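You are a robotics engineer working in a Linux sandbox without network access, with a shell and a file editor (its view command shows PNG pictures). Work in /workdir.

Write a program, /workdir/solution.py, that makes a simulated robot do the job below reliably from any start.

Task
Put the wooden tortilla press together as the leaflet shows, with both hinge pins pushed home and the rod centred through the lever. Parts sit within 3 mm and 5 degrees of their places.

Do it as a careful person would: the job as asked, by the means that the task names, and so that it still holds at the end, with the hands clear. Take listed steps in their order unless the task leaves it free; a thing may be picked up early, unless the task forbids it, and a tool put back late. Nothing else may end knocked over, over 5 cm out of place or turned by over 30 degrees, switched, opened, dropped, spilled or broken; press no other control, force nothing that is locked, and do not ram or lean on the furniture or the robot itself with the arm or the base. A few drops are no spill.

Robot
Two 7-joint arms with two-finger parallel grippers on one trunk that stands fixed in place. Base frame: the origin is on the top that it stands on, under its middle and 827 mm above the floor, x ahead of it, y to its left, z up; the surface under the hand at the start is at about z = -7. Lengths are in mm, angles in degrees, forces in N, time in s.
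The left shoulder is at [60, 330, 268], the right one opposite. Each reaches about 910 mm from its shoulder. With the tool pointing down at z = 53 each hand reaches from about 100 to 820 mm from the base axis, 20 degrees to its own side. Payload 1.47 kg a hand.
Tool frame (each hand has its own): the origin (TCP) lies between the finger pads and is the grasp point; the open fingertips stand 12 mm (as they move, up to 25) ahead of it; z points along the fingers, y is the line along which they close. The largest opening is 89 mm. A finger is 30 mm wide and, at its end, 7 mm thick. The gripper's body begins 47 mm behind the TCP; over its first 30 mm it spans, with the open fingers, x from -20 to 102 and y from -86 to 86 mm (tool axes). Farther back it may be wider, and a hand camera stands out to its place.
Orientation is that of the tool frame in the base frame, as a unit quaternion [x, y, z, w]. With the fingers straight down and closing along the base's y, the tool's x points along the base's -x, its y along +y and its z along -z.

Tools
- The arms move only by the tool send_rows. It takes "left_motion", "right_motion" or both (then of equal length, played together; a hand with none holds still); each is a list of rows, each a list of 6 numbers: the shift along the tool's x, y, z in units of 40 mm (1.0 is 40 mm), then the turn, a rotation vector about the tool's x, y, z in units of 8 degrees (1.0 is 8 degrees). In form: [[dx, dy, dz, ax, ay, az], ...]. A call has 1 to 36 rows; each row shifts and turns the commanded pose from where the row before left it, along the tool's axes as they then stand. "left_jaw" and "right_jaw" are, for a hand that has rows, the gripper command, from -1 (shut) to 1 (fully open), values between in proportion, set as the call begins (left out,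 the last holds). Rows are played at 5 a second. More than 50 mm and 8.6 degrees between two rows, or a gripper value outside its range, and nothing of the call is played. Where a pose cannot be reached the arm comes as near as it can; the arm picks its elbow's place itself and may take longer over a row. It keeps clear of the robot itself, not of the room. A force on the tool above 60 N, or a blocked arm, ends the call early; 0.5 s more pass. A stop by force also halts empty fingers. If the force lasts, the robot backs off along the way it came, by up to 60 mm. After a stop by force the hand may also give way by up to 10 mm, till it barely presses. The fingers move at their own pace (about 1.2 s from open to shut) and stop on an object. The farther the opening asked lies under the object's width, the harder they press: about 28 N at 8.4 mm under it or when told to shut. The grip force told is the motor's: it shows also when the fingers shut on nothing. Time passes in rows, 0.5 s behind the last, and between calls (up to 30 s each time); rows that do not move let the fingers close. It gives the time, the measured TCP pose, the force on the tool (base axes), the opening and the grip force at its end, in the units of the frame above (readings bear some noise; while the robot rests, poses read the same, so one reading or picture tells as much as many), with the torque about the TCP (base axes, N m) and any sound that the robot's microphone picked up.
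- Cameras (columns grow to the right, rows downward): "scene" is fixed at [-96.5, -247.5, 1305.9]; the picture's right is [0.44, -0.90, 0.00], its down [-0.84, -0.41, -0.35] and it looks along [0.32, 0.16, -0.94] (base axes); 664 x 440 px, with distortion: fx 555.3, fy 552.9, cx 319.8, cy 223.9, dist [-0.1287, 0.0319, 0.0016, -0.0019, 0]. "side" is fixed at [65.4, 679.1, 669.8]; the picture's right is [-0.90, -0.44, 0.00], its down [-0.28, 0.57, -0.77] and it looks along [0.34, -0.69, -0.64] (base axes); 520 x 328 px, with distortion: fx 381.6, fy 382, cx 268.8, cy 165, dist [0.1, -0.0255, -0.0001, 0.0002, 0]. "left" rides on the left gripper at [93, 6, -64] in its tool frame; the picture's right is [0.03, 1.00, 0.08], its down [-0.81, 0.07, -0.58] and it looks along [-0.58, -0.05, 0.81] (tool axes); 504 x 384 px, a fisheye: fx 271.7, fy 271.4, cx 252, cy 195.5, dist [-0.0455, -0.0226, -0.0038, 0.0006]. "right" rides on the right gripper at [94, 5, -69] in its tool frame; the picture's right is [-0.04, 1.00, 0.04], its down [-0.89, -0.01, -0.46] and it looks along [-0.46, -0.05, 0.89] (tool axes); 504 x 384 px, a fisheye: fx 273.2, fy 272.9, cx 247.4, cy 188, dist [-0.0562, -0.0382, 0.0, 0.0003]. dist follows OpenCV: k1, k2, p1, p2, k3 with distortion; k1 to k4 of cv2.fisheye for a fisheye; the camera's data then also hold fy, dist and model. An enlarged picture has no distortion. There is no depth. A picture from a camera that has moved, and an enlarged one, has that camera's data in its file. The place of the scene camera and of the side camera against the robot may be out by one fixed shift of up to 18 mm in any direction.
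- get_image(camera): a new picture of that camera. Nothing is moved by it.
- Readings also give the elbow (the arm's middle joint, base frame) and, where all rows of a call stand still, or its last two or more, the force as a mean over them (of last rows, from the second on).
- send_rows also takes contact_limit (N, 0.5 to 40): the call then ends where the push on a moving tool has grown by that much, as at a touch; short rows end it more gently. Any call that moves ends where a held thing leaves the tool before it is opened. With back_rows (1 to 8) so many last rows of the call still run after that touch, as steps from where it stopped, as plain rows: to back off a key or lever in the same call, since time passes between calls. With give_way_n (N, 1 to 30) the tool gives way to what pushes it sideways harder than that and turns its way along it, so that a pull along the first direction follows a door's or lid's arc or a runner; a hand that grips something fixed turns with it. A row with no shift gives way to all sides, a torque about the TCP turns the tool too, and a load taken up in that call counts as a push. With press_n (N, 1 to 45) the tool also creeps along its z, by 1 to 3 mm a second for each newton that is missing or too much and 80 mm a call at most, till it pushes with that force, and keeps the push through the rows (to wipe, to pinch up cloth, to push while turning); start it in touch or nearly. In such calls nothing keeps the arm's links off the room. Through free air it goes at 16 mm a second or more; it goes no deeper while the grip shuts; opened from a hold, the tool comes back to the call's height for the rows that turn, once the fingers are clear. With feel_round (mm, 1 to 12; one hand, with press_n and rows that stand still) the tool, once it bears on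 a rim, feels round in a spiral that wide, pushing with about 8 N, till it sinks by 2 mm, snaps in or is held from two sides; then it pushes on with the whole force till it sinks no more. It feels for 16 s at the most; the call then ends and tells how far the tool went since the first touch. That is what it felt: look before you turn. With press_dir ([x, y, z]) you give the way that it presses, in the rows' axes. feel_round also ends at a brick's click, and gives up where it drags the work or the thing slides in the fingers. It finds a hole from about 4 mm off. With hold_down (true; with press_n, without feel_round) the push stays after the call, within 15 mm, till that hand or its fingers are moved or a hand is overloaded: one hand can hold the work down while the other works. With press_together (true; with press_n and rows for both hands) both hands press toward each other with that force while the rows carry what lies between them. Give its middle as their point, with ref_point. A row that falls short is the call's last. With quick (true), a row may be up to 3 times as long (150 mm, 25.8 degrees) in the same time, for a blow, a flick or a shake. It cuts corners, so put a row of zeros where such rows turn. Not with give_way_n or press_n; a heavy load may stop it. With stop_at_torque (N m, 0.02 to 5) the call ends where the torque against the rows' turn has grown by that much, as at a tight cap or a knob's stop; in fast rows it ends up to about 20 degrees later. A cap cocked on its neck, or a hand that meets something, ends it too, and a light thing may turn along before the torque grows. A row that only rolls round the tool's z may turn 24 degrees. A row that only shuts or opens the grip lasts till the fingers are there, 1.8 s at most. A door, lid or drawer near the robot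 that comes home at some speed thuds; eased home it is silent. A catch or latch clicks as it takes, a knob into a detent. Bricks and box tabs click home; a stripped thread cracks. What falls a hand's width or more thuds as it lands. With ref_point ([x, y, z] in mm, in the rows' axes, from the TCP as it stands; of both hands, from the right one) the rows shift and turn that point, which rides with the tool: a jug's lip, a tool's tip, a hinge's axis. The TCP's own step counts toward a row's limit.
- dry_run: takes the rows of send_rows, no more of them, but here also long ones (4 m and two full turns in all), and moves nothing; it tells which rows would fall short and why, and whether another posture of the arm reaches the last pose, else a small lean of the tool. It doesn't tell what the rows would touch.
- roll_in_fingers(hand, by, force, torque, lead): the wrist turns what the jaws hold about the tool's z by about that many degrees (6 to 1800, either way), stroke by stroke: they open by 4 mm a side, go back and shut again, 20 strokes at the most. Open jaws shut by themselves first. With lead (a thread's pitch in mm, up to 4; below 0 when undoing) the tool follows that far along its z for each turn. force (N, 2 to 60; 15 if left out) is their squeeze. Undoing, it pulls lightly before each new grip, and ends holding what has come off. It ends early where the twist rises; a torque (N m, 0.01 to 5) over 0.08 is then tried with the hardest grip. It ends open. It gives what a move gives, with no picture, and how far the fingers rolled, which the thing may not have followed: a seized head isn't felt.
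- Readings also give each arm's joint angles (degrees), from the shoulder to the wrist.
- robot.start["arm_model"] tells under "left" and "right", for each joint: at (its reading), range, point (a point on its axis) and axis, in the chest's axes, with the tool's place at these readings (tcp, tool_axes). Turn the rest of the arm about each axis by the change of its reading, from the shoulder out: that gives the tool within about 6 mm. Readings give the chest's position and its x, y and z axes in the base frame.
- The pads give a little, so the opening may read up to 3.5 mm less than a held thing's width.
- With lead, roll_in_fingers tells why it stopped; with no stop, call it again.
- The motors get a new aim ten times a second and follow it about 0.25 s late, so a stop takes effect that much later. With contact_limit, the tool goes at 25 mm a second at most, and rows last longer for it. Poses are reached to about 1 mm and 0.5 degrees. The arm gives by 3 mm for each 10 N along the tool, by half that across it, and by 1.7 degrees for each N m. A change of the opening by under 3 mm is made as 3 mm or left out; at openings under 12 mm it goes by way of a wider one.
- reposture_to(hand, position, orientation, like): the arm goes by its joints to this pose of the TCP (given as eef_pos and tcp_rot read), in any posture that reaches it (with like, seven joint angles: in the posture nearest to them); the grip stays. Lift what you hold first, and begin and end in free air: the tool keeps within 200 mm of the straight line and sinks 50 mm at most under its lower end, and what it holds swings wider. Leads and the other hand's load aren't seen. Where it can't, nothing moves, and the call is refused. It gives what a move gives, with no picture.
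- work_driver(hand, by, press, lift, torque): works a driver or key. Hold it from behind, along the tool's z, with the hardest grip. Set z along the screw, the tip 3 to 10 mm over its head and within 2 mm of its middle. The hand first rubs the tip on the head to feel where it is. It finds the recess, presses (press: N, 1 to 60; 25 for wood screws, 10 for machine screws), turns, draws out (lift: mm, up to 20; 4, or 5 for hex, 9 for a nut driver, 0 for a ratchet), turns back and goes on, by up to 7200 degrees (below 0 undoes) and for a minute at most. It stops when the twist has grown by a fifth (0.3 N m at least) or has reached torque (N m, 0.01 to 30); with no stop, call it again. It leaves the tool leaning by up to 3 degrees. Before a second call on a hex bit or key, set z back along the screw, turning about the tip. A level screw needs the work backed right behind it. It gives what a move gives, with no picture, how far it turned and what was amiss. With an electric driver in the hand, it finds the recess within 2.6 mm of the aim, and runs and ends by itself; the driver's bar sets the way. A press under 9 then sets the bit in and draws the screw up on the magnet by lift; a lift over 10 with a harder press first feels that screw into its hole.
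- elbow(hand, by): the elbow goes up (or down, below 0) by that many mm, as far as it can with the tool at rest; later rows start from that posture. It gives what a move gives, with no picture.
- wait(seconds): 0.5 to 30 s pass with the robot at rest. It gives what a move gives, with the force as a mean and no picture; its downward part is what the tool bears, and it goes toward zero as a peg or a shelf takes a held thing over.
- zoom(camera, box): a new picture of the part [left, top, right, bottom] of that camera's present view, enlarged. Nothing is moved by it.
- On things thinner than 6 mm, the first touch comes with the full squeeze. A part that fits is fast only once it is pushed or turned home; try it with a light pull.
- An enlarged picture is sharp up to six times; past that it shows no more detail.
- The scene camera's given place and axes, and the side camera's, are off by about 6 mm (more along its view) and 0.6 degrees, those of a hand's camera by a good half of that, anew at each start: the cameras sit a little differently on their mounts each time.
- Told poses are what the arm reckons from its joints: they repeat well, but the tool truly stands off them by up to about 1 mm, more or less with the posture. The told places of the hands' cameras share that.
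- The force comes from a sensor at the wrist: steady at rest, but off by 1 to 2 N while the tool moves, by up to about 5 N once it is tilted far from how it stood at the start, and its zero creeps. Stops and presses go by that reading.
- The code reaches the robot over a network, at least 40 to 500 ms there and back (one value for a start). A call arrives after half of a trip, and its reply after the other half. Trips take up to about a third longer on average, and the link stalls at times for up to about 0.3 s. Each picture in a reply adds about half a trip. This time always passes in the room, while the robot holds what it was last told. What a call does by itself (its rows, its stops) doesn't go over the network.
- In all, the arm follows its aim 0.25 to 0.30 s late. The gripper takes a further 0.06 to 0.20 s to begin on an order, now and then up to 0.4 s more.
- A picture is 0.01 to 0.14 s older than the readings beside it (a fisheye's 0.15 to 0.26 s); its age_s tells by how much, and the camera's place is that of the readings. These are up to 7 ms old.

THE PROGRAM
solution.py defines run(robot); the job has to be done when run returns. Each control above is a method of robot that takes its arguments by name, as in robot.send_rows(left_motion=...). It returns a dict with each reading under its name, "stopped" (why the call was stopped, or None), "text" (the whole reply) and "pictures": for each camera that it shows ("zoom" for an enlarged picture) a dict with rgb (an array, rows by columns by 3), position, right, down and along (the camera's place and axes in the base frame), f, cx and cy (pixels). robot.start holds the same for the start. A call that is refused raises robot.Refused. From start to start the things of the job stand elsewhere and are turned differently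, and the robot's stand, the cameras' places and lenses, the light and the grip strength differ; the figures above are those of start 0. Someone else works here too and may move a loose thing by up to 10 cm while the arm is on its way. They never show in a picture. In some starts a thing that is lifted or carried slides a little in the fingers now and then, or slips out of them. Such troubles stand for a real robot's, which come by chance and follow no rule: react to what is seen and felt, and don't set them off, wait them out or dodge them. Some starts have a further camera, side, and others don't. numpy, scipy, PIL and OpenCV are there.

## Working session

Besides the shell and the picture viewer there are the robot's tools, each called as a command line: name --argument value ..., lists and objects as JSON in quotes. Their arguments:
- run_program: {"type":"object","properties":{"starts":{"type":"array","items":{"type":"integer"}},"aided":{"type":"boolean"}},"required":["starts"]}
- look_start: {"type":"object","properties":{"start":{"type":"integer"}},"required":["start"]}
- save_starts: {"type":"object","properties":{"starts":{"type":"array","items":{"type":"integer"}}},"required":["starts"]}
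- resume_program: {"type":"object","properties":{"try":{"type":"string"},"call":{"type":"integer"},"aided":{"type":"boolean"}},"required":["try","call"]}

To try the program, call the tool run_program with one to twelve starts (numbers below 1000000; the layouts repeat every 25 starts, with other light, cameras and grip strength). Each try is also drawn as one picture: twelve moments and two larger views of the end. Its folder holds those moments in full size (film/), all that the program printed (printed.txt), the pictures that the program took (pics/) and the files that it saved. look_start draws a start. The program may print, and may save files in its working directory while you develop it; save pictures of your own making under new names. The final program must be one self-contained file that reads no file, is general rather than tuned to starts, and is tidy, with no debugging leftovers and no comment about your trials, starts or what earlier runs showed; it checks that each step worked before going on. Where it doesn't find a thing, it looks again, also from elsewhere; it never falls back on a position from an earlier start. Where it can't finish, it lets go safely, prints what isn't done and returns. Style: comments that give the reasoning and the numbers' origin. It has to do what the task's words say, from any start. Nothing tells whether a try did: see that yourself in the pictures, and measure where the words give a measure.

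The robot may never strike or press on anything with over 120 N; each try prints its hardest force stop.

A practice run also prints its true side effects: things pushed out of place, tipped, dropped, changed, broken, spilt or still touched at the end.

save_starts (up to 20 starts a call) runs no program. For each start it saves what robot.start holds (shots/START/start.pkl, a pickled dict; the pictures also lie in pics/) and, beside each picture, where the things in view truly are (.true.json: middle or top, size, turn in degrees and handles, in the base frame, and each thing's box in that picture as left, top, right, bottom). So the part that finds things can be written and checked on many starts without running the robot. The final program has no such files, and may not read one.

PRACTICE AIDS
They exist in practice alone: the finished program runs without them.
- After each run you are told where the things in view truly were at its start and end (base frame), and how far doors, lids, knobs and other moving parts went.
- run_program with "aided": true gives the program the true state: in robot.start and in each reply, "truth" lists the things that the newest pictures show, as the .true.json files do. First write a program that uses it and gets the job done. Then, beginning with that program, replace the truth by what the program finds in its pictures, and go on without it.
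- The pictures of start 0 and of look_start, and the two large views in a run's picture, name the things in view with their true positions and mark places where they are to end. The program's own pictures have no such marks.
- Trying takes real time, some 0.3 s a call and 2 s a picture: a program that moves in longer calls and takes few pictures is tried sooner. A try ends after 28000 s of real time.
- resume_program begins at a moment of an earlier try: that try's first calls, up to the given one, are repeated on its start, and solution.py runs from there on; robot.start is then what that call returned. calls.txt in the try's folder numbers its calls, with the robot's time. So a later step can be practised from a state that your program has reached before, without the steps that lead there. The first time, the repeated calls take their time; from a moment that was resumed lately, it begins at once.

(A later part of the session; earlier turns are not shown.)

```bash
cd /workdir && cat src/g_plan.py
```

```text
# ---------------------------------------------------------------------------
# Where parts belong, and how to hold them
# ---------------------------------------------------------------------------

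class Seat:
    """A part's place in the base's frame; it goes in along its own axis `way`, by `depth` mm."""

    def __init__(self, kind, T, way, depth):
        self.kind, self.T, self.way, self.depth = kind, T, way, depth


Grasp = namedtuple("Grasp", "T width cost")  # the tool in the part's frame; width 0 is a push
Goal = namedtuple("Goal", "T run seat")  # where a part is left, and its last stretch in its own frame
Move = namedtuple("Move", "cost hand part grasp opening goal")

STEEPEST = 62  # picking with more of a lean, the cable box would touch the table
HEADROOM = 135  # the finished press stands 114 mm above the table


def leaflet_steps(s):
    """The leaflet's steps 2 to 7 (step 1 is the base, which lies ready)."""
    def pair(kind, x, y, z, way, depth):
        return [Seat(kind, shift(side * x * s, y * s, z * s) @ turn(Z, 90 + 90 * side), way, depth * s)
                for side in (-1, 1)]

    def single(kind, y, z, way, depth):
        return pair(kind, 0, y, z, way, depth)[:1]

    return {"short posts in the wide-set mortises": pair("short post", 68, 110.5, 21, -Z, 18),
            "plate between the short posts": single("plate", 20.9, 38, -Z, 30),
            "hinge pins pushed home": pair("pin", 64.5, 110.5, 28.3, X, 48),
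            "tall posts in the close-set mortises": pair("tall post", 22.75, -112, 43, -Z, 18),
            "lever between the tall posts": single("lever", -2, 72, -Z, 28),
            "rod centred through the lever": single("rod", -112, 72.2, X, 79.8)}


def symmetries(kind):
    """Turns of a part that leave it looking the same."""
    flips = (0,) if kind in ("base", "plate", "lever", "pin") else (0, 180)
    rolls = range(-60, 61, 15) if kind in ROUND else (0,)
    return [turn(Z, flip) @ turn(X, roll) for flip in flips for roll in rolls]


def nearest_form(kind, wanted, T):
    """Of the poses that look the same as `wanted`, the one nearest to T."""
    best = max((wanted @ S for S in symmetries(kind)), key=lambda P: np.trace(P[:3, :3].T @ T[:3, :3]))
    return best @ turn(X, offset(best, T)[3]) if kind in ROUND else best


def reach(shape, way):
    """How far a shape reaches from its origin along one of its own directions."""
    return extent(placed(pose(), shape.boxes), way)[1]


def holds(part):
    """Where a part can be pinched: the box between the pads, the spot aimed at, a cost, and
    planes (normal, least distance) that the fingertips must not cross."""
    boxes, up = part.shape.boxes, part.T[2, :3]
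    face = boxes[2 * (part.kind == "plate")]
    floor = -reach(part.shape, -up)

    def line(cylinder):
        """A cylinder touches the pads along a line, which has to lie 2.5 mm inside them."""
        return box((cylinder[0, 0] + 3, cylinder[1, 0]), cylinder[1, 1], 2.5)

    if part.kind == "pin":
        # Best with the pads short of the head's inner face: then it goes home in one push.
        neck, (rest,) = face[1, 0], resting_poses("pin", part.shape)
        ground = rest[2, :3], 1.5 - rest[2, 3]
        return [(line(face), (neck - 12, 0, 3.5), 0, [ground, (-X, 1.5 - neck)]),
                (line(face), (neck - 2, 0, 6), 0.5, [ground]),
                *[(line(boxes[1]), (neck + x, 0, 6), 1, [ground, (X, neck + 3)]) for x in (12, 28)]]
    if part.kind == "rod":
        # Off the middle, so that more of it goes in, yet between its cradles; else it lies flat.
        return [(line(face), (side * x, 0, 4), cost, limits) for side in (-1, 1)
                for x, cost, limits in ((5, 0, []), (5, 1, [(up, floor + 1)]), (22, 1, [(up, floor + 1)]))]
    limits = [(up, floor + 2.5), (Z, face[0, 2] + 3)]
    if part.kind == "plate":
        return [(face, face.mean(0), 0, limits)]
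    if part.kind == "lever":
        return [(face, (0, y, 0), abs(y) / 25, limits) for y in range(-76, 77, 19)]
    if up[2] < -0.7:  # a post on its head is laid on one of its sides next
        return [(face, (0, 0, 6), 0, [limits[0]] + [(side, 1 - reach(part.shape, side)) for side in (X, -X, Y, -Y)])]
    top = face[1, 2] - 12
    return [(face, (0, 0, z), (top - z) / 100, limits) for z in np.arange(top, face[0, 2] + 15, -22)]


def grasps(part, step):
    """Ways to pinch a part as it lies, with the tool leaning by multiples of `step` degrees."""
    yaws = (0, 90, 180, 270) if "post" in part.kind else (90, 270) if part.kind == "lever" else (0, 180)
    rolls = [turn(X, by) for by in np.arange(-30, 31, step) if part.kind in ROUND or not by]
    rolls += [turn(Y, 90)] * (part.kind == "lever")
    for (face, spot, cost, limits), yaw, roll, pitch in itertools.product(holds(part), yaws, rolls,
                                                                          np.arange(-180, 180, step)):
        G = roll @ turn(Z, yaw) @ DOWN @ turn(Y, pitch)
        if lean(part.T @ G) > STEEPEST:
            continue
        across = np.abs(G[:3, 1]).argmax()
        width = face[1, across] - face[0, across]
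        x, y, z = G[:3, :3].T
        tip = spot + 11 * z
        for normal, least in 3 * limits:
            short = least - (tip @ normal - 15.3 * abs(x @ normal) - (width / 2 + 12) * abs(y @ normal))
            way = unit(normal - (normal @ y) * y)
            tip = tip + way * max(short, 0) / max(way @ normal, 0.1)
        G[:3, 3] = tip - fingertip(width) * z
        touching = np.stack(np.meshgrid(*(face[:, i].mean() if i == across else np.linspace(*face[:, i], 40)
                                          for i in range(3))), -1)
        on_pad = (np.abs((touching - tip) @ x) < 15) & (np.abs((touching - tip) @ z + 19.5) < 19.5)
        share = on_pad.mean() * np.diff(face, axis=0).prod() / width / (70 if part.kind in ROUND else 600)  # mm²
        if share > 0.3:
            # A pin that slides back under its push should slide into the pads, not out at their tips.
            yield Grasp(G, width, cost + 2 * max(0, 1 - share) + 4 * max(0, -z[0]) * (part.kind == "pin"))


def pushes(part, way):
    """Ways to set the side of the shut fingers, 7 mm above their tips, behind a round part."""
    for yaw, roll, pitch in itertools.product((0, 180), range(-30, 31, 15), range(-30, 31, 15)):
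        G = turn(X, roll) @ turn(Z, yaw) @ DOWN @ turn(Y, pitch)
        G[:3, 3] = -way * (reach(part.shape, -way) + 15.3 / np.cos(np.radians(pitch))) - (fingertip(0) - 7) * G[:3, 2]
        yield Grasp(G, 0, (pitch / 25) ** 2)


def way_in(goal):
    """A part's poses from the start of its run to where it is left."""
    return [goal.T @ pose(at=-share * goal.run) for share in (1, 0.5, 0)]


# ---------------------------------------------------------------------------
# Free space: postures, routes and viewpoints
# ---------------------------------------------------------------------------

def between_arms(first, second):
    """What is left between two arms' bulks beyond the margin; the grippers' is 20 mm."""
    balls = np.linalg.norm(first[0][:, None, :3] - second[0][:, :3], axis=2) - first[0][:, 3:] - second[0][:, 3]
    return min(balls.min(), clearance(first[1], second[1], 35) - 20) if balls.min() > -20 else balls.min()


class Bench:
    """What is known of the table and the things on it, and the room that they leave."""

    def __init__(self, hands):
        self.hands = hands
        self.table, self.scale, self.shapes = -7.0, 1.0, make_shapes(1.0)
        self.fixed, self.press, self.loose = [], [], []  # press: the base, then what is mounted
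        self.phantoms = []  # parts that a close look did not find
        # The robot's own mast, and the round columns of its arms on their square plates.
        self.trunk = placed(pose(), np.array([box(32, 32, (0, 900)), box(62, 62, (0, 40))] + [
            box(x, y, (-30, top)) + (*hand.shoulder[:2], 0) for hand in hands
            for x, y, top in ((66, 40, 330), (40, 66, 330), (66, 66, 1))]))
        self.parked = {self.other(hand): hand.bulk(hand.parked) for hand in hands}

    @property
    def base(self):
        return self.press[0]

    def other(self, hand):
        return self.hands[hand is self.hands[0]]

    def things(self, without=()):
        return [t for t in self.fixed + self.press + self.loose if t not in without]

    def solids(self, without=()):
        table = placed(shift(z=self.table), np.array([box((-100, 1100), 500, (-40, 0))]))
        return np.concatenate([table, self.trunk] + [t.solids() for t in self.things(without)])

    def put_press(self, T):
        change = T @ inv(self.base.T)
        for thing in self.press:
            thing.T = change @ thing.T

    def seats(self):
        return [seat for seats in leaflet_steps(self.scale).values() for seat in seats]

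    def from_seat(self, part, seat):
        return offset(nearest_form(part.kind, self.base.T @ seat.T, part.T), part.T)

    def misfit(self, part, seat):
        """How far a part is from a seat: sideways, in height, and in degrees."""
        step = self.from_seat(part, seat)
        return np.array([np.linalg.norm(step[:2]), abs(step[2]), np.linalg.norm(step[3:])])

    def engaged(self, part, seat):
        """Whether a part is somewhere on its way into a seat."""
        step = self.from_seat(part, seat)
        along = step[:3] @ seat.way
        return part.kind == seat.kind and abs(along) < seat.depth - 2 \
            and np.linalg.norm(step[:3] - along * seat.way) < 7 and np.linalg.norm(step[3:]) < 15

    def aloft(self, hand, T, load=None):
        """The pose straight above T at which the hand and its load pass over everything."""
        return raised(T, self.table + HEADROOM - extent(hand.solids(T, 30, load))[0])

    def postures(self, hand, path, obstacles):
        """The best postures for a path of tool poses that leave the arm room, and their cost."""
        for postures, cost in hand.arm.solve(path, hand.q):
            if all(np.abs(postures[0] - q)[:6].max() > 8 for q in hand.refused) \
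                    and min(clearance(hand.forearm(q), obstacles) for q in postures) > 3 \
                    and between_arms(hand.bulk(postures), self.parked[hand]) > 0:
                yield postures, cost

    def posture(self, hand, path, obstacles):
        return next(self.postures(hand, path, obstacles), (None, np.inf))

    def route(self, hand, start, end):
        """Postures to pass so that the swing from one posture to another meets nothing."""
        obstacles, other = self.solids(), self.other(hand).bulk(self.other(hand).q)

        def solids(q):
            return hand.solids(hand.arm.forward(q)[0][0], hand.width, hand.load)

        def leeway(q):
            return min(clearance(np.r_[solids(q), hand.forearm(q)], obstacles, 15), between_arms(hand.bulk(q), other) + 10)

        def legs(first, last, splits):
            path = np.linspace(first, last, int(np.abs(last - first).max() / 8) + 3)
            gaps, lows = [leeway(q) for q in path], [extent(solids(q))[0] for q in path]
            blocked = min(gaps) < min(gaps[0], gaps[-1], 12) - 3
            # The robot takes a long swing or one that sags only in parts.
            if not splits or not blocked and min(lows) > min(lows[0], lows[-1]) - 12 and len(path) < 15:
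                if min(gaps) < min(3, leeway(start) - 1):
                    raise Trouble("no free way for the arm")
                return [last]
            middle = (first + last) / 2
            T = raised(hand.arm.forward(middle)[0][0], max(0, (lows[0] + lows[-1]) / 2 - extent(solids(middle))[0]))
            asides = [(0, 0, 40), (-60, 0, 20), (60, 0, 20), (0, -60, 20), (0, 60, 20)] if blocked else [(0, 0, 0)]
            tried = [hand.arm.toward(middle[None], pose(at=aside) @ T, 15) for aside in asides]
            middle = max([q for (q,), (reached,) in tried if reached and hand.arm.allows(q)] + [middle], key=leeway)
            return legs(first, middle, splits - 1) + legs(middle, last, splits - 1)

        return legs(start, end, 3)

    def viewpoint(self, hand, points, radius, liked, eyes, others):
        """A posture and tool pose, near the `liked` pose, from which the camera sees most of the
        points, and sees them from another side than the earlier `eyes` did."""
        target, _ = ball(points)
        heading = np.degrees(np.arctan2(-liked[0, 1], liked[1, 1]))
        stances = [liked] + [turn(Z, heading + yaw) @ DOWN @ tilt for yaw in (0, -45, 45, -90, 90, 180)
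                             for tilt in (pose(), turn(Y, 20), turn(X, 20), turn(X, -20))]
        options = [self.aloft(hand, liked)]
        for stance, u, v in itertools.product(stances, (-0.35, 0, 0.35), (-0.45, -0.15, 0.15)):
            T = self.aloft(hand, stance)
            camera = T @ hand.mount
            ray = camera[:3, :3] @ unit(np.array([u, v, 1]))
            if ray[2] < -0.5:
                distance = max((target[2] - camera[2, 3]) / ray[2], radius / 0.55)
                options.append(pose(at=target - distance * ray - camera[:3, 3]) @ T)

        def merit(T):
            eye = (T @ hand.mount)[:3, 3]
            seen = 1 - hidden(points, eye, [gripper_in_sight(T, hand.width), *others]).mean()
            seen *= hand.window(T, target, radius)[1]
            apart = min([35] + [angle(eye - target, e - target) for e in eyes]) / 35
            distance, twist = gap(liked, T)
            return seen * (1 + 2 * apart) - (max(0, angle(eye - target, Z) - 30) / 25) ** 2 - distance / 1500 - twist / 250

        obstacles = self.solids()
        for T in sorted(options, key=merit, reverse=True):
            if clearance(hand.solids(T, hand.width), obstacles, 16) > 15:
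                postures, cost = self.posture(hand, [T], obstacles)
                if cost < 4:
                    return postures[0], T
        raise Trouble("no place to look from")


# ---------------------------------------------------------------------------
# Choosing the next move
# ---------------------------------------------------------------------------

def crowds(thing, points):
    """Whether a thing could be in the way of a hand that works at one of some points."""
    return any(box_distance(carry(inv(thing.T), point), thing.shape.boxes) < 110 for point in points)


class Planner:
    """Finds the next move toward some empty seats, for the bench as it now is. Costs add up
    from a weak hold, a leaning tool, little room and strained joints; a plain move costs about 1.
    `whim` scatters them, so that a move that failed is not just repeated."""

    def __init__(self, bench, seats, whim=0.0):
        self.bench, self.seats, self.whim = bench, seats, whim
        self.random = np.random.default_rng(round(100 * whim))
        self.visits, self.braces = {}, {}
        self.step, self.dearest = 15, 14  # degrees between the leans tried, and the highest cost accepted

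    def room(self, hand, path, width, obstacles):
        """The cost of the squeeze along a path near things, and how wide the fingers may open."""
        best = np.inf, None
        for spare, cost in ((16, 0), (8, 0.5)) if width else ((0, 0),):
            solids = np.concatenate([hand.solids(T, w) for T in path for w in (width, width + spare)])
            solids[:, 0, 2] += 2  # heights are known no better, and a grasp keeps off its part's floor anyway
            if cost < best[0] and clearance(solids, obstacles, 1) > 0.3:
                solids[:, 0, 2] += 5  # so that the top below the fingertips does not count
                beside = clearance(solids, obstacles, 8)
                if beside > 1.2:
                    best = min(best, (cost + (8 - beside) ** 2 / 40, width + spare))
        return best

    def visit(self, hand, part, grasp, goal, without):
        """The cost of picking a part up (without a goal) or leaving it at a goal, and the opening to use."""
        bench = self.bench
        path = [T @ grasp.T for T in (way_in(goal) if goal else [part.T])]
        key = hand, round(grasp.width), *without, (np.round(path, 2) + 0.0).tobytes()
        if key not in self.visits:
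            obstacles = bench.solids(without)
            cost, opening = self.room(hand, path, grasp.width, obstacles)
            if opening is not None:
                postures, strain = bench.posture(hand, [bench.aloft(hand, path[0], part.at(inv(grasp.T)))] + path, obstacles)
                cost += strain
                if postures is not None and goal and goal.seat and part.kind == "pin":
                    cost += next(self.brace(hand, goal, postures), [np.inf])[0] / 2
            self.visits[key] = cost, opening
        return self.visits[key]

    def stances(self, hand, side):
        """How a hand's shut fingers can press the work down while a pin is pushed toward the
        base's `side`: on the post of that side, which leaves the plate free to line up."""
        bench = self.bench
        leans = [pose()] + [turn(Z, bearing) @ turn(Y, side * by) @ turn(Z, -bearing)
                            for by in (20, 35) for bearing in (0, -50, 50, -100, 100)]
        obstacles, found = bench.solids(), []
        for tilt, yaw in itertools.product(leans, range(0, 360, 90)):
            T = bench.base.T @ pose(at=np.array([68 * side, 110.5, 45]) * bench.scale) @ tilt @ turn(Z, yaw) @ DOWN
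            lowest = np.clip(-20 * T[2, :2], -1, 1) * (13, 7)  # the corner of the tips that touches
            T = T @ shift(*-lowest, -fingertip(0))
            if clearance(hand.solids(raised(T, 9), 0), obstacles, 7) > 6:
                for postures, cost in itertools.islice(bench.postures(hand, [bench.aloft(hand, T), T], obstacles), 0, 5, 2):
                    found.append((cost + (lean(T) / 40) ** 2, postures[0], T, hand.bulk(postures)))
        return sorted(found, key=lambda stance: stance[0])

    def brace(self, hand, goal, postures):
        """The other hand's stances (cost, posture above, pose) that are clear of a pushing hand."""
        side = np.sign(self.bench.base.T[:3, 0] @ goal.T[:3, :3] @ goal.run)
        if (hand, side) not in self.braces:
            self.braces[hand, side] = self.stances(self.bench.other(hand), side)
        pusher = hand.bulk(postures[[0, 1, -1]])
        for cost, q, T, bulk in self.braces[hand, side]:
            if between_arms(bulk, pusher) > 3:
                yield cost, q, T

    def seat_options(self, part, grasp):
        """The ways (grasp, goal) in which a part can go into one of the seats."""
        for seat, S in itertools.product(self.seats, symmetries(part.kind)):
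            way = -seat.way if part.kind == "rod" and carry(grasp.T, (0, 0, 15))[0] > 0 else seat.way
            # Pads that would meet the post, which ends 17 mm above the bore, leave the rest of
            # the way to a push from behind.
            tip = fingertip(grasp.width)
            pads = extent(placed(grasp.T, np.array([box(15.3, 1, (tip - 25, tip))])), way)[1]
            short = max(0, pads + 1.2 + seat.depth - reach(part.shape, way)) if part.kind in ROUND else 0
            short += 2 * (short > 0)
            if not short or seat.depth - short > 20:
                yield (grasp._replace(cost=grasp.cost + (short > 0)),
                       Goal(self.bench.base.T @ seat.T @ S @ pose(at=-short * way), (seat.depth + 8 - short) * way, seat))

    def cheapest(self, part, options, without, bound, holder=None):
        """The cheapest of some (grasp, goal) pairs as a move, or None. `holder` has the part already."""
        bench, best = self.bench, None
        around = [t.solids() for t in bench.things(bench.press + without) if t.kind != "board"] + [bench.trunk]
        options = [(grasp.cost + (lean(part.T @ grasp.T) / 40) ** 2 * (not holder) + (lean(goal.T @ grasp.T) / 40) ** 2
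                    + self.whim * self.random.random(), grasp, goal)
                   for grasp, goal in options if lean(goal.T @ grasp.T) < 92]
        for (cost, grasp, goal), hand in itertools.product(sorted(options, key=lambda o: o[0]),
                                                           [holder] if holder else bench.hands):
            if cost > bound - 0.7:  # hardly any pair of visits costs less
                break
            opening = 0
            if grasp.width and not holder:
                picking, opening = self.visit(hand, part, grasp, None, without)
                cost += picking
                if cost > bound or clearance(hand.solids(part.T @ grasp.T, grasp.width + 16), part.solids(), 3) < 2:
                    continue
            cost += self.visit(hand, part, grasp, goal, without)[0]
            if cost < bound and all(clearance(part.at(T).solids(), np.concatenate(around), 2) > 1 for T in way_in(goal)):
                best, bound = Move(cost, hand, part, grasp, opening, goal), cost
        return best

    def direct(self, part, without, bound):
        """A part straight into a seat; one that is stuck in it already is pushed the rest of the way."""
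        for seat in self.seats:
            if part.kind in ROUND and self.bench.engaged(part, seat):
                T = nearest_form(part.kind, self.bench.base.T @ seat.T, part.T)
                way = X if part.kind == "pin" or offset(T, part.T)[0] < 0 else -X
                tail = -reach(part.shape, -way) * way
                goal = Goal(T, tail - carry(inv(T) @ part.T, tail) + 7 * way, seat)
                return self.cheapest(part, [(grasp, goal) for grasp in pushes(part, way)], without, bound)
        return self.cheapest(part, [o for grasp in grasps(part, self.step) for o in self.seat_options(part, grasp)], without, bound)

    def spots(self, part, supports, avoid=(), tipped=pose()):
        """Poses in which a part can be set down as it lay before, or `tipped` from that: at a few free
        places, from where both hands reach best outward, and away from the points to `avoid`."""
        bench, places, found = self.bench, [], []
        up = (part.T @ tipped)[2, :3]
        rest = max(resting_poses(part.kind, part.shape, every=True), key=lambda T: T[2, :3] @ up)
        grid = sorted(itertools.product(range(220, 521, 20), range(-380, 381, 20)),
                      key=lambda p: np.hypot(p[0] - 400, p[1]))
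        obstacles = bench.solids([part])
        low, high = part.shape.boxes.min((0, 1)) - 8, part.shape.boxes.max((0, 1)) + 8
        corners = np.array(list(itertools.product(*zip(low, high))))
        turns = [turn(Z, yaw) @ rest for yaw in range(0, 360, 45)]
        for place, support in itertools.product(np.array(grid), [t for t in bench.fixed + bench.press if t.kind in supports]):
            if len(places) > 5 or any(np.linalg.norm(place - p[:2]) < 90 for p in [*places, *avoid]):
                continue
            top, here = support.shape.boxes[0, 1, 2], []
            for T in shift(*place, support.T[2, 3] + top) @ np.array(turns):
                feet = carry(inv(support.T) @ T, corners) * (1, 1, 0) + (0, 0, top - 1)
                if box_distance(feet, support.shape.boxes).max() <= 0 and not crowds(part.at(T), avoid) \
                        and clearance(part.at(raised(T, 9)).solids(), obstacles, 8) > 7:
                    here.append(T)
            if len(here) > 3:
                places.append(place)
                found += here
        return found

    def set_down(self, part, T, without, bound):
        goal = Goal(T, -10 * T[2, :3], None)
        return self.cheapest(part, [(grasp, goal) for grasp in grasps(part, self.step)], without, bound)

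    def stages(self, part):
        """Poses at which a part may be left between two moves."""
        supports, up = ("board", "base", "plate"), part.T[2, :3]
        if part.kind == "lever" and abs(up[2]) < 0.7:
            # Only across an end of the plate's batten is there room for a finger under it, to right it.
            plate, = [t for t in self.bench.press if t.kind == "plate"]
            poses = [plate.T @ pose(at=np.array([x, -20.5, 34]) * self.bench.scale) @ turn(Z, yaw) @ turn(Y, roll)
                     for x, yaw, roll in itertools.product((-51, 51), range(0, 360, 30), (0, 180))]
            return [T for T in poses if clearance(part.at(raised(T, 4)).solids(), self.bench.solids([part]), 3) > 2]
        if "post" in part.kind and up[2] < -0.7:  # on its head: each move gives it a quarter turn
            return [T for axis in (X, -X, Y, -Y) for T in self.spots(part, supports, tipped=turn(axis, 90))]
        return self.spots(part, supports)

    def staged(self, part, without, bound):
        """The first of two moves: to a spot where the part lies better for the second."""
        best, lifting = None, min([grasp.cost + self.visit(hand, part, grasp, None, without)[0]
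                                   for grasp in grasps(part, self.step) for hand in self.bench.hands], default=np.inf)
        for tried, T in enumerate(self.stages(part) if lifting < bound - 4 else []):
            second = self.direct(part.at(T), without, bound - 2 - lifting)
            first = second and self.set_down(part, T, without, bound - 2 - second.cost)
            if first:
                best = first._replace(cost=first.cost + second.cost + 2)
                bound = best.cost - 0.5
            if best and best.cost - lifting < 5 + tried / 4:  # the longer the search, the less choosy
                break
        return best

    def best(self, parts, without=()):
        best = None
        for way, part in itertools.product((self.direct, self.staged), parts):
            if not best or way == self.direct or best.cost > 6:
                best = way(part, [part, *without], best.cost if best else self.dearest) or best
        return best

    def aside(self, part, avoid):
        moves = (self.set_down(part, T, [part], self.dearest) for T in self.spots(part, ("board",), avoid))
        return min(itertools.islice(filter(None, moves), 8), key=lambda move: move.cost, default=None)

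    def next_move(self):
        bench = self.bench
        parts = [t for t in bench.loose if t.kind == self.seats[0].kind]
        if not parts:
            raise Lost(f"a {self.seats[0].kind} is nowhere to be seen")
        parts = [t for t in parts if any(bench.engaged(t, seat) for seat in self.seats)] or parts
        busy = [t.T[:3, 3] for t in parts] + [carry(bench.base.T @ s.T, -s.depth * s.way) for s in self.seats]
        for self.step, self.dearest in ((15, 14), (7.5, 25)):
            move = self.best(parts)
            # Otherwise some loose thing near the part or its seat has to be put aside first.
            for thing in bench.loose:
                if not move and crowds(thing, busy) and thing not in parts and self.best(parts, [thing]):
                    move = self.aside(thing, busy)
            if move:
                return move
        for part in parts:  # more may be possible from a free place
            if move := self.aside(part, busy):
                return move
        raise Lost(f"no hand can bring a {parts[0].kind} to its place")

    def put_back(self, hand, part):
        """Where to leave a part that is still in the fingers after a setback; best where it lay."""
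        grasp = Grasp(inv(hand.load.T), hand.width, 0)
        for spots in ([part.T], self.spots(part, ("board",)), self.spots(part, ("base", "plate"))):
            move = self.cheapest(part, [(grasp, Goal(T, -10 * T[2, :3], None)) for T in spots], [part], 25, hand)
            if move:
                return move
        raise Trouble(f"no place to put the {part.kind} down")
```

```bash
cd /workdir && cat src/h_job.py
```

```text
# ---------------------------------------------------------------------------
# The job
# ---------------------------------------------------------------------------

# Limits in mm sideways, mm in height (which is seen less well) and degrees; the task's are 3 mm and 5 degrees.
SEATED = 1.7, 2.5, 3.5  # for a part that has just been put in
IN_PLACE = 2.4, 3, 4.5  # later on, when the others have shifted it in its play
MOST_MOVES, MOST_SETBACKS = 24, 10  # for each step of the leaflet


def landmarks(things, near=None, within=np.inf):
    """Some points on things' edges as seen from above, and the radius of a ball round them."""
    T = things[0].T
    points = carry(T, Group(things).outline(carry(inv(T), T[:3, 3] + 500 * Z))[:, :3])
    if near is not None:
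        points = points[np.linalg.norm(points - near, axis=1) < within]
    points = points[::max(1, len(points) // 60)]
    return points, ball(points, 25)[1]


def seat_mouth(goal, part):
    """The point of a part at its goal, in its own frame, where it has to fit closely."""
    boxes = part.shape.boxes
    if part.kind == "plate":
        return boxes[1].mean(0)
    if part.kind == "lever":
        return np.array([0, boxes[0, 0, 1] + 13, 0])
    way = unit(goal.run)
    return way * (reach(part.shape, way) + 8) - goal.run


class Job:
    def __init__(self, robot):
        self.robot = robot
        self.hands = [Hand(robot, name) for name in HANDS]
        self.bench = Bench(self.hands)
        self.hand = self.hands[0]  # the one at work
        self.held = None  # the part in its fingers, with the pose at which it lay
        self.lost = True  # whether the bench has to be surveyed before the next move
        self.surveyed = None  # where the base lay at the last survey
        self.asides = itertools.cycle((0, 35, -30))  # no survey repeats the places of the one before

    # -- getting about ------------------------------------------------------

    def swing(self, hand, q, T):
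        if gap(hand.T, T)[0] < 3 and gap(hand.T, T)[1] < 1 and np.abs(q - hand.q).max() < 10:
            return
        for posture in self.bench.route(hand, hand.q, q)[:-1]:
            hand.swing(posture, hand.arm.forward(posture)[0][0])
        hand.swing(q, T)

    def go_above(self, path, load):
        """Swing to above the first pose of a path, in a posture that suits all of it."""
        above = self.bench.aloft(self.hand, path[0], load)
        postures, _ = self.bench.posture(self.hand, [above] + path, self.bench.solids())
        if postures is None:
            raise Trouble("out of reach")
        self.swing(self.hand, postures[0], above)
        return postures

    def rise(self, hand):
        above = self.bench.aloft(hand, hand.aim, hand.load)
        if above[2, 3] > hand.aim[2, 3] + 3:
            hand.glide(above)

    def park(self, hand):
        self.rise(hand)
        if gap(hand.T, hand.siding)[0] > 10:
            self.swing(hand, hand.parked, hand.siding)

    def use(self, hand):
        """Let one hand have the table to itself: the other waits out to its side."""
        self.park(self.bench.other(hand))
        self.hand = hand

    # -- looking ------------------------------------------------------------

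    def overview(self, hand, aside):
        """Views of a hand's half of the table from 400 mm, overlapping by two thirds. The far
        row is seen leaning outward and the near row inward, which keeps the arm within its reach."""
        self.use(hand)
        hand.jaws(Hand.OPEN)
        views = []
        for row, (x, tilt) in enumerate(((210, 8), (375, 0), (540, -12))):
            for y in (360, 220, 75)[::(-1) ** row]:
                target = np.array([x + aside, hand.side * (y - aside), 0])
                T = turn(Y, tilt) @ turn(X, -8 * hand.side) @ turn(Z, 90 * hand.side) @ DOWN
                T[:3, 3] = target - T[:3, :3] @ (400 * turn(Y, -18)[:3, 2] + hand.mount[:3, 3])
                postures, _ = self.bench.posture(hand, [T], self.bench.solids())
                if postures is None:
                    continue
                with contextlib.suppress(Trouble):
                    self.swing(hand, postures[0], T)
                    hand.rest()
                    if not hand.calibrated:
                        hand.calibrate()
                    views += hand.views(target, 225)
        return views

    def survey(self):
        """Find everything on the table anew; what is missing is looked for from other places too."""
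        overviews = []
        for _ in range(2):
            aside = next(self.asides)
            overviews += [self.overview(hand, aside) for hand in (self.hand, self.bench.other(self.hand))]
            keep_survey(self, overviews)  # dev
            missing = Stocktaking(self.bench, overviews).run()
            note("SURVEY", len(overviews), "missing", missing)  # dev
            if not missing:
                break
        if set(missing) - set(KIT):
            raise Lost(f"the {missing[0]} is nowhere to be seen")
        self.lost, self.surveyed = False, self.bench.base.T

    def look(self, points, radius, liked, without):
        """Views of some points from two well-spaced places."""
        hand, views = self.hand, []
        hand.jaws(Hand.OPEN)
        for _ in range(2):
            self.swing(hand, *self.bench.viewpoint(hand, points, radius, liked, [v.T[:3, 3] for v in views],
                                                   self.bench.things(without)))
            hand.rest()
            views += hand.views(ball(points)[0], radius)
        return views

    def refit(self, part, views, doubt=3.0, guesses=(), seat=None):
        """Correct a part's pose from views, trying other `guesses` of it too. Heights are told poorly
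        from above, so a part that fits about as well when level with its `seat` is taken to be so."""
        others, length = self.bench.things([part]), np.ptp(part.shape.boxes, axis=(0, 1)).max()

        def attempt(T, doubt):
            return fit_firmly(part.shape, T, views,
                              freedom(T, pose(), (doubt, doubt, 0.7), np.array([20, 20, 60 * doubt]) / length),
                              freedom(T, pose(), doubt, 70 * doubt / length), others)

        found = max((attempt(T, doubt) for T in [part.T, *guesses]), key=lambda f: f.score)
        if part.kind in ROUND:
            slid = attempt(lengthwise(part.shape, found.T, views, others), 1.0 if part.kind == "rod" else 3.0)
            found = slid if part.kind == "rod" or slid.score > found.score else found
        if seat:
            T = nearest_form(part.kind, self.bench.base.T @ seat.T, found.T)
            if part.kind in ROUND:
                T = lengthwise(part.shape, T @ shift(offset(T, found.T)[0]), views, others)
            level = fit(part.shape, T, views, freedom(T, pose(), (1.2, 1.2, 0), (0, 0, 70 / length)), others)
            note("  level", round(level.score, 2), offset(T, level.T), "free", round(found.score, 2), offset(T, found.T))  # dev
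            found = level if level.score > found.score - 0.1 else found
        note("refit", part.kind, len(views), round(found.score, 2), round(found.paint, 2), offset(part.T, found.T))  # dev
        show("refit", views, [part.at(found.T)], others)  # dev
        if found.score < FOUND or found.paint < PAINTED:
            self.bench.phantoms.append(part.at(part.T))
            raise Lost(f"the {part.kind} is not where it was")
        part.T = upright(part.kind, found.T)

    def refit_press(self, views, about, doubt=3.0):
        """Correct the pose of the base, and all that is mounted on it, from views. As the parts
        shift in their play, the base alone has the last word where two views show it."""
        bench = self.bench

        def attempt(things, doubt):
            T = bench.base.T
            height = doubt / 2 if len(views) > 1 else 0.15  # one view hardly tells it
            return fit(Group(things), T, views, freedom(T, pose(), (doubt, doubt, height), (0, 0, doubt / 4)),
                       bench.things(things), carry(inv(T), about), most=450)

        found = attempt(bench.press, doubt)
        note("refit press", len(views), round(found.score, 2), offset(pose(bench.base.T[:3, :3], about), found.T @ inv(bench.base.T) @ pose(bench.base.T[:3, :3], about)))  # dev
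        show("press", views, [t.at(found.T @ inv(bench.base.T) @ t.T) for t in bench.press], bench.things(bench.press))  # dev
        if found.score < FOUND - 0.1:
            raise Lost("the base is not where it was")
        bench.put_press(found.T)
        found = attempt([bench.base], 1.2)
        if len(views) > 1 and found.score > FOUND:
            note("  base alone", round(found.score, 2), offset(bench.base.T, found.T))  # dev
            bench.put_press(found.T)
        self.lost |= gap(self.surveyed, bench.base.T)[0] > 5  # the board and all on it may have slid along

    def glance(self, mouth):
        """With a load in hand, refit the press from the part of it that the camera sees nearest to a point."""
        bench, hand = self.bench, self.hand
        eye, T = (hand.T @ hand.mount)[:3, 3], bench.base.T
        points = carry(T, Group(bench.press).outline(carry(inv(T), eye))[::8, :3])
        points = points[~hidden(points, eye, hand.in_sight(hand.T))]
        points = points[[hand.window(hand.T, point, 8)[1] > 0.99 for point in points]]
        distances = np.linalg.norm(points - mouth, axis=1)
        points = points[distances < distances.min(initial=np.inf) + 60]
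        note("  glance", len(points))  # dev
        views = hand.views(*ball(points, 15)) if len(points) > 10 else []
        if views:
            self.refit_press(views, mouth, 1.2)

    def refit_load(self):
        """See how the part sits in the fingers, and tell whether that is still about as it was
        taken. The pads let it sag along their plane and swing about their middle."""
        hand, load = self.hand, self.hand.load
        hand.rest()
        points = carry(hand.T @ load.T, load.shape.outline(carry(inv(load.T), hand.mount[:3, 3]))[:, :3])
        views = hand.views(*((carry(hand.T, (45, 0, 25)), 100) if load.kind in FLAT else ball(points, 14)))
        if load.kind in FLAT:
            views += hand.views(carry(hand.T, (-50, 0, 10)), 80)
        for view in views:
            view.T, view.near = hand.mount, [gripper_in_sight(pose(), hand.width + 1)]
        pads, plumb = shift(z=15), turn(Y, np.degrees(np.arctan2(-hand.T[2, 0], -hand.T[2, 2])))

        def attempt(swing, sag):
            # One view tells distance poorly, so the pose from the grasp stands unless the part has slid.
            T = pose(at=sag * plumb[:3, 2]) @ pads @ turn(Y, swing) @ inv(pads) @ load.T
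            return fit_firmly(load.shape, T, views, freedom(T, pose(), (0.3, 0.2, 0.3), 0.2, 0.7),
                              freedom(T, plumb, (0.7, 0.4, 3), (0.5, 3, 0.7), 0.7),
                              about=carry(inv(T), pads[:3, 3]), tolerance=0.4, most=400)

        found = attempt(0, 0)
        if found.score < FOUND + 0.15:
            found = max([found] + [attempt(swing, sag) for swing in range(-32, 33, 8) for sag in (2, 8)],
                        key=lambda f: f.score - gap(f.T, load.T)[1] / 300)
        note("in hand", load.kind, round(found.score, 2), round(found.size, 3), offset(pads, found.T @ inv(load.T) @ pads))  # dev
        show("hand", views, [load.at(found.T)], [])  # dev
        steady = found.score > FOUND - 0.1 and gap(found.T, load.T)[1] < 10
        if found.score > FOUND - 0.1:
            load.T = found.T
        return steady

    def check(self, part, seat):
        """See where a part has come to lie, and against the base if it was put into a seat."""
        bench = self.bench
        points, radius = landmarks([part])
        views = self.look(points, max(radius, 80), self.hand.aim, [part])
        guesses = []
        if seat:
            self.refit_press(views, part.T[:3, 3])
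            guesses = [lengthwise(part.shape, part.T, views, bench.things([part])) if part.kind in ROUND
                       else nearest_form(part.kind, bench.base.T @ seat.T, part.T)]
        self.refit(part, views, guesses=guesses, seat=seat)
        note("SEEN", part.kind, seat and bench.misfit(part, seat))  # dev

    # -- handling -----------------------------------------------------------

    def take(self, move):
        bench, hand, part, grasp = self.bench, move.hand, move.part, move.grasp
        planned = part.T
        views = self.look(*landmarks([part]), part.T @ grasp.T, [part])
        twins = [turn(X, 180)] * ("post" in part.kind) + [turn(Y, 90), turn(Y, -90)] * (part.kind == "lever")
        self.refit(part, views, guesses=[part.T @ twin for twin in twins])  # from far off they look alike
        if max(gap(nearest_form(part.kind, planned, part.T), part.T)) > 4:
            raise Trouble(f"the {part.kind} lies otherwise than thought")
        pick = part.T @ grasp.T
        self.go_above([pick], part.at(inv(grasp.T)))
        over = extent(part.solids())[1] + 12 - extent(placed(pick, finger_boxes(move.opening)))[0]
        hand.lower(backed(pick, over), move.opening)
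        hand.rest()
        last = hand.views(carry(pick, (0, 0, 15)), 55)
        self.refit(part, views + last, 1.0)
        if Evidence(part.shape, part.T, last, 5, bench.things([part])).score(0.9)[0] < FOUND / 2:
            raise Lost(f"the {part.kind} has been moved")
        pick = part.T @ grasp.T
        hand.glide(backed(pick, over - 7))
        hand.lower(pick)
        hand.jaws(0)
        if not -4 < hand.width - grasp.width < 2:
            hand.jaws(move.opening)
            raise Lost(f"the fingers missed the {part.kind}")
        # The pads centre the part between them; in their plane it stays where it was.
        hand.load = part.at(nudge(offset(hand.T, pick) * [1, 0, 1, 0, 1, 0]) @ inv(grasp.T))
        hand.load_width, self.held = hand.width, part
        bench.loose.remove(part)
        self.rise(hand)

    def let_go(self):
        hand, part = self.hand, self.held
        part.T = upright(part.kind, hand.T @ hand.load.T)
        hand.load = None
        self.bench.loose.append(part)
        hand.jaws(hand.width + 10)
        hand.glide(backed(hand.aim, 35))
        self.rise(hand)

    @contextlib.contextmanager
    def held_down(self, goal, postures):
        """A pin takes 6 to 14 N and the press slides at about 6, so meanwhile the other
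        hand presses it down, giving way sideways so as not to drag it."""
        if goal.seat.kind != "pin":
            yield
            return
        helper = self.bench.other(self.hand)
        helper.jaws(0)
        for _, q, T in itertools.islice(Planner(self.bench, []).brace(self.hand, goal, postures), 12):
            with contextlib.suppress(Trouble):
                self.swing(helper, q, self.bench.aloft(helper, T))
                break
        else:
            raise Trouble("the other hand cannot hold the press")
        note("BRACE", helper.name, T[:3, 3], round(lean(T)))  # dev
        helper.lower(raised(T, 8))
        helper.press(-Z, 38, 17, give_way_n=2, hold_down=True)
        try:
            if abs(helper.T[2, 3] - T[2, 3]) > 5:
                raise Lost("the other hand missed the press")
            yield
        finally:
            helper.press(-Z, 1, 10, give_way_n=2)
            self.park(helper)

    def insert(self, goal, feeling):
        """Move the load along the last stretch to its goal; tells whether it went in."""
        hand, kind = self.hand, self.held.kind
        way, length = unit(goal.run), np.linalg.norm(goal.run)
        start, mouth, inside, end = (goal.T @ pose(at=by * way) @ inv(hand.load.T)
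                                     for by in (-length, 4 - length, 14 - length, 0 if kind == "rod" else 2))
        forward = goal.T[:3, :3] @ way

        def advance(aside):
            if kind == "pin":  # from 9 mm in it is fast, and can be pushed on from behind
                return hand.drive(end, 17) < length - 15
            for limit in (3, 5) if kind == "rod" else (4, 8, 12):  # passing a chamfer may take more than the first
                hand.glide(aside @ end, 8, contact_limit=limit)
                if (end - hand.T)[:3, 3] @ forward < 5.5:
                    return True
            return False

        # Plate and lever have a millimetre to spare on either side, no chamfer, and tilt in the fingers
        # from about 5 N on; the rod would shove the press. So they touch lightly here and there till they pass.
        tries = [(0, 0, 0)] + [(by, 0, 0) for by in (1.3, -1.3, 2.6, -2.6) if kind in FLAT] \
            + [by * axis for axis in (Z, Y) for by in (1.8, -1.8) if kind == "rod"]
        for aside in (pose(at=goal.T[:3, :3] @ step) for step in tries):
            hand.glide(aside @ mouth)
            if kind in FLAT:
                hand.glide(aside @ inside, 3, contact_limit=2)
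            if not hand.stopped and advance(aside):
                return True
            if feeling and "post" in kind:  # the other parts would be levered out of the fingers
                hand.press(forward, 8, 2, feel_round=5)
                if advance(pose(at=(hand.T - mouth)[:3, 3] * (1, 1, 0))):
                    return True
            hand.glide(aside @ mouth, 15)
        hand.glide(start, 15)
        return False

    def transfer(self, move):
        """Bring a part to its goal. A seat is looked at beforehand, while the hand is free to turn."""
        bench, hand, part, goal = self.bench, move.hand, move.part, move.goal
        if not goal.seat:
            if not hand.load:
                self.take(move)
            return self.set_down(goal)
        on_base, mouth = inv(bench.base.T) @ goal.T, carry(goal.T, seat_mouth(goal, part))
        views = self.look(*landmarks(bench.press, mouth, 110 if part.kind == "plate" else 60),
                          way_in(goal)[0] @ move.grasp.T, bench.press)
        self.refit_press(views, mouth)
        self.take(move)

        def aim(at_seat=True):
            if not self.refit_load():
                raise Trouble(f"the {part.kind} has turned in the fingers")
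            if at_seat:
                self.glance(mouth)
            return goal._replace(T=bench.base.T @ on_base)

        postures = self.go_above([T @ inv(hand.load.T) for T in way_in(goal)], hand.load)
        goal = aim()
        hand.lower(way_in(goal)[0] @ inv(hand.load.T))
        with self.held_down(goal, postures):
            for feeling in (False, True):
                if self.insert(aim(part.kind != "plate"), feeling):  # the plate now hides its seat
                    return self.let_go()
            self.rise(hand)
            raise Trouble(f"the {part.kind} does not go in")

    def set_down(self, goal):
        hand = self.hand
        self.go_above([T @ inv(hand.load.T) for T in way_in(goal)], hand.load)
        self.refit_load()
        T = goal.T @ inv(hand.load.T)
        hand.glide(self.bench.aloft(hand, T, hand.load))
        hand.glide(raised(T, 12), 25, contact_limit=6)
        hand.glide(raised(T, -4), 6, contact_limit=4)
        self.let_go()

    def push(self, move):
        """Push a part that is stuck in its bore on with the shut fingers; a pin, till its head bears."""
        hand, part, goal = self.hand, move.part, move.goal
        start, _, end = path = [T @ move.grasp.T for T in way_in(goal)]
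        forward = goal.T[:3, :3] @ unit(goal.run)
        hand.jaws(0)
        with self.held_down(goal, self.go_above(path, part.at(inv(move.grasp.T)))):
            hand.glide(start, 20, contact_limit=4)
            if not hand.stopped:
                if part.kind == "pin":
                    hand.drive(pose(at=3 * forward) @ end, 26)
                else:
                    hand.glide(end, 12, contact_limit=5)
                part.T = pose(at=-max(0, (end - hand.T)[:3, 3] @ forward) * forward) @ goal.T
                hand.glide(pose(at=-6 * forward) @ hand.aim)
            self.rise(hand)

    # -- the leaflet's steps ------------------------------------------------

    def empty(self, seats):
        """The seats that are not filled yet. Loose parts found seated join the press."""
        bench = self.bench
        for part, seat in itertools.product(list(bench.loose), seats):
            if part.kind == seat.kind and (bench.misfit(part, seat) < SEATED).all():
                bench.loose.remove(part)
                bench.press.append(part)
        return [seat for seat in seats if not any(bench.engaged(part, seat) for part in bench.press)]

    def make(self, move):
        note("MOVE", move.part.kind, move.hand.name, round(move.cost, 2), (move.part.T @ move.grasp.T)[:3, 3], "->", move.goal.T[:3, 3], bool(move.goal.seat), "lean", round(lean(move.part.T @ move.grasp.T)), round(lean(move.goal.T @ move.grasp.T)), move.grasp.T[:3, 3], move.grasp.T[:3, 0], move.opening)  # dev
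        self.use(move.hand)
        if not move.grasp.width:
            self.push(move)
        else:
            self.transfer(move)
        self.check(move.part, move.goal.seat)

    def mount(self, seats):
        """Fill some seats, starting afresh from what the cameras show after each setback."""
        setbacks = 0
        for _ in range(MOST_MOVES):
            try:
                for hand in self.hands:
                    hand.rest()
                    self.rise(hand)
                if self.lost and not self.hand.load:  # a load would be in the camera's way, and is put back first
                    self.survey()
                if not self.empty(seats):
                    return
                planner = Planner(self.bench, self.empty(seats), 0.5 * max(0, setbacks - 1))
                self.make(planner.put_back(self.hand, self.held) if self.hand.load else planner.next_move())
            except Trouble as trouble:
                note("TROUBLE", repr(trouble))  # dev
                setbacks, self.lost = setbacks + 1, self.lost or isinstance(trouble, Lost)
                if setbacks > MOST_SETBACKS:
                    raise
        raise Trouble("a part does not get to its place")

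    def inspect(self):
        """Measure every part of the finished press; what has left its place counts as loose again."""
        bench, views = self.bench, []
        for y in (110, -110):
            points, radius = landmarks(bench.press, carry(bench.base.T, (0, y, 40)), 115)
            views += self.look(points, radius, self.hand.aim, bench.press)
        self.refit_press(views, bench.base.T[:3, 3])
        for part in bench.press[1:]:
            seat = next(seat for seat in bench.seats() if bench.engaged(part, seat))
            self.refit(part, views, 1.5, seat=seat)
            note("SEEN finally", part.kind, bench.misfit(part, seat))  # dev
            if (bench.misfit(part, seat) > IN_PLACE).any():
                bench.press.remove(part)
                bench.loose.append(part)

    def work(self):
        for _ in range(3):
            self.mount([])  # only takes stock, where that is needed
            for seats in leaflet_steps(self.bench.scale).values():
                self.mount(seats)
            try:
                self.inspect()
            except Trouble:
                note("TROUBLE in inspect", traceback.format_exc(1)[-80:])  # dev
                self.lost = True
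            # Pins and rod can be pushed once more; the other parts are locked in by them.
            if not self.lost and not self.bench.loose or any(part.kind not in ROUND for part in self.bench.loose):
                return

    def withdraw(self):
        """Leave with empty hands, clear of the work. A load for which no place can be
        planned is lowered where it is, till it bears."""
        hand = self.hand
        with contextlib.suppress(Trouble):
            if hand.load:
                self.rise(hand)
                self.set_down(Planner(self.bench, []).put_back(hand, self.held).goal)
        with contextlib.suppress(Trouble):
            if hand.load:
                lowest = extent(hand.solids(hand.aim, hand.width, hand.load))[0]
                hand.glide(raised(hand.aim, self.bench.table - lowest - 3), 25, contact_limit=4)
                self.let_go()
        for hand in self.hands:
            with contextlib.suppress(Trouble):
                self.rise(hand)

    def undone(self):
        steps = leaflet_steps(self.bench.scale)
        return [step for step, seats in steps.items() if not self.bench.press or self.empty(seats)]


def run(robot):
    job = Job(robot)
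    try:
        job.work()
    except (Trouble, robot.Refused) as trouble:
        print("Giving up:", trouble)
    finally:
        job.withdraw()
    note("DONE", job.undone())  # dev
    if job.undone():
        print("Not done:", "; ".join(job.undone()))
    elif job.lost:
        print("Not done: the last check of the finished press")
```

```bash
cd /workdir && cp -r src /tmp/src_027; for s in 25 2 7 8 9 35; do echo "== $s"; grep -E "TROUBLE|JUDGE|SURVEY ERR|finally (lever|rod|plate)" runs/027_start$s/log.txt | cut -c1-150; done
```

```text
== 25
 330 TROUBLE Trouble('no free way for the arm')
 336 TROUBLE Trouble('no free way for the arm')
 340 TROUBLE Trouble('no free way for the arm')
 345 TROUBLE Trouble('no free way for the arm')
 349 TROUBLE Trouble('no free way for the arm')
 353 TROUBLE Trouble('no free way for the arm')
1585 TROUBLE Lost('the lever is not where it was')
1826 SURVEY ERR lever [339.35   3.16  94.78] 6.4 [[342.0, 3.0, 89.0]]
1882 TROUBLE Trouble('the lever lies otherwise than thought')
1924 TROUBLE Trouble('the lever lies otherwise than thought')
2275 SEEN finally plate [0.22 0.   0.13]
2277 SEEN finally lever [0.51 0.   0.91]
2277 SEEN finally rod [1.32 0.   0.14]
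2284 JUDGE DONE 9 short 0.8 tall  0.6 pin 0.9 short 0.7 tall  0.7 pin 1.2 plate 0.8 lever 1.0 rod 0.8
== 2
 383 TROUBLE Lost('the short post has been moved')
1517 TROUBLE Trouble('the pin lies otherwise than thought')
1576 TROUBLE Trouble('no free way for the arm')
2447 TROUBLE Lost('a part slipped out of the fingers')
2583 SURVEY ERR rod [149.17 283.98  24.09] 444.6 [[516.0, 34.0, -1.0]]
2663 TROUBLE Lost('the rod is not where it was')
2777 SURVEY ERR rod [144.37 309.65   7.59] 462.8 [[516.0, 34.0, -1.0]]
2796 TROUBLE Lost('no hand can bring a rod to its place')
2925 SURVEY ERR rod [ 95.77 267.89  -1.92] 480.9 [[516.0, 34.0, -1.0]]
2942 TROUBLE Lost('no hand can bring a rod to its place')
3073 SURVEY ERR rod [140.72 348.14   7.46] 489.5 [[516.0, 34.0, -1.0]]
3090 TROUBLE Lost('no hand can bring a rod to its place')
3226 SURVEY ERR rod [144.13 312.06   7.58] 464.4 [[516.0, 34.0, -1.0]]
3244 TROUBLE Lost('no hand can bring a rod to its place')
3560 SEEN finally plate [0.32 0.   0.06]
3562 SEEN finally lever [0.35 1.18 0.5 ]
3562 SEEN finally rod [0.85 0.   0.41]
3567 JUDGE DONE 9 short 1.2 tall  1.0 pin 1.1 short 0.7 tall  0.5 pin 1.6 plate 1.6 lever 1.0 rod 1.8
== 7
1711 TROUBLE Lost('the lever is not where it was')
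2054 TROUBLE Trouble('the lever lies otherwise than thought')
2198 TROUBLE Trouble('the rod lies otherwise than thought')
2230 TROUBLE Trouble('no free way for the arm')
2261 TROUBLE Trouble('no free way for the arm')
2291 TROUBLE Trouble('it found no way there; nothing moved')
2323 TROUBLE Trouble('no free way for the arm')
2352 TROUBLE Trouble('it found no way there; nothing moved')
2382 TROUBLE Trouble('no free way for the arm')
2412 TROUBLE Trouble('it found no way there; nothing moved')
2593 SEEN finally plate [1.04 0.   0.1 ]
2595 SEEN finally lever [1.41 0.   0.27]
2596 SEEN finally rod [0.63 0.   0.08]
2603 JUDGE DONE 9 short 1.1 tall  1.5 pin 1.6 short 0.9 tall  0.7 pin 1.0 plate 1.8 lever 0.5 rod 1.8
== 8
 816 TROUBLE Lost('the plate has been moved')
2351 SEEN finally plate [0.61 0.   0.14]
2354 SEEN finally lever [0.65 0.   0.8 ]
2355 SEEN finally rod [1.07 0.   0.02]
2362 JUDGE DONE 9 short 0.5 tall  0.8 pin 1.0 short 0.7 tall  0.8 pin 1.3 plate 1.4 lever 0.6 rod 1.5
== 9
1139 TROUBLE Trouble('no free way for the arm')
1143 TROUBLE Trouble('no free way for the arm')
1147 TROUBLE Trouble('no free way for the arm')
1152 TROUBLE Trouble('no free way for the arm')
1157 TROUBLE Trouble('no free way for the arm')
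1161 TROUBLE Trouble('no free way for the arm')
1166 TROUBLE Trouble('no free way for the arm')
1184 TROUBLE Trouble('the other hand cannot hold the press')
1205 TROUBLE Trouble('the other hand cannot hold the press')
1315 TROUBLE Trouble('no free way for the arm')
1903 TROUBLE Trouble('it found no way there; nothing moved')
2567 SEEN finally plate [1.02 0.   0.09]
2570 SEEN finally lever [0.98 0.   0.14]
2571 SEEN finally rod [0.93 0.   0.22]
2577 JUDGE DONE 9 short 1.1 tall  0.7 pin 1.2 short 0.9 tall  0.6 pin 1.0 plate 1.9 lever 1.3 rod 0.8
== 35
1428 TROUBLE Lost('a part slipped out of the fingers')
2202 SEEN finally plate [0.76 0.   0.04]
2205 SEEN finally lever [1.   0.   1.06]
2206 SEEN finally rod [0.38 0.   0.1 ]
2213 JUDGE DONE 9 short 1.3 tall  0.4 pin 1.5 short 1.0 tall  0.8 pin 1.4 plate 1.1 lever 1.3 rod 0.8
```

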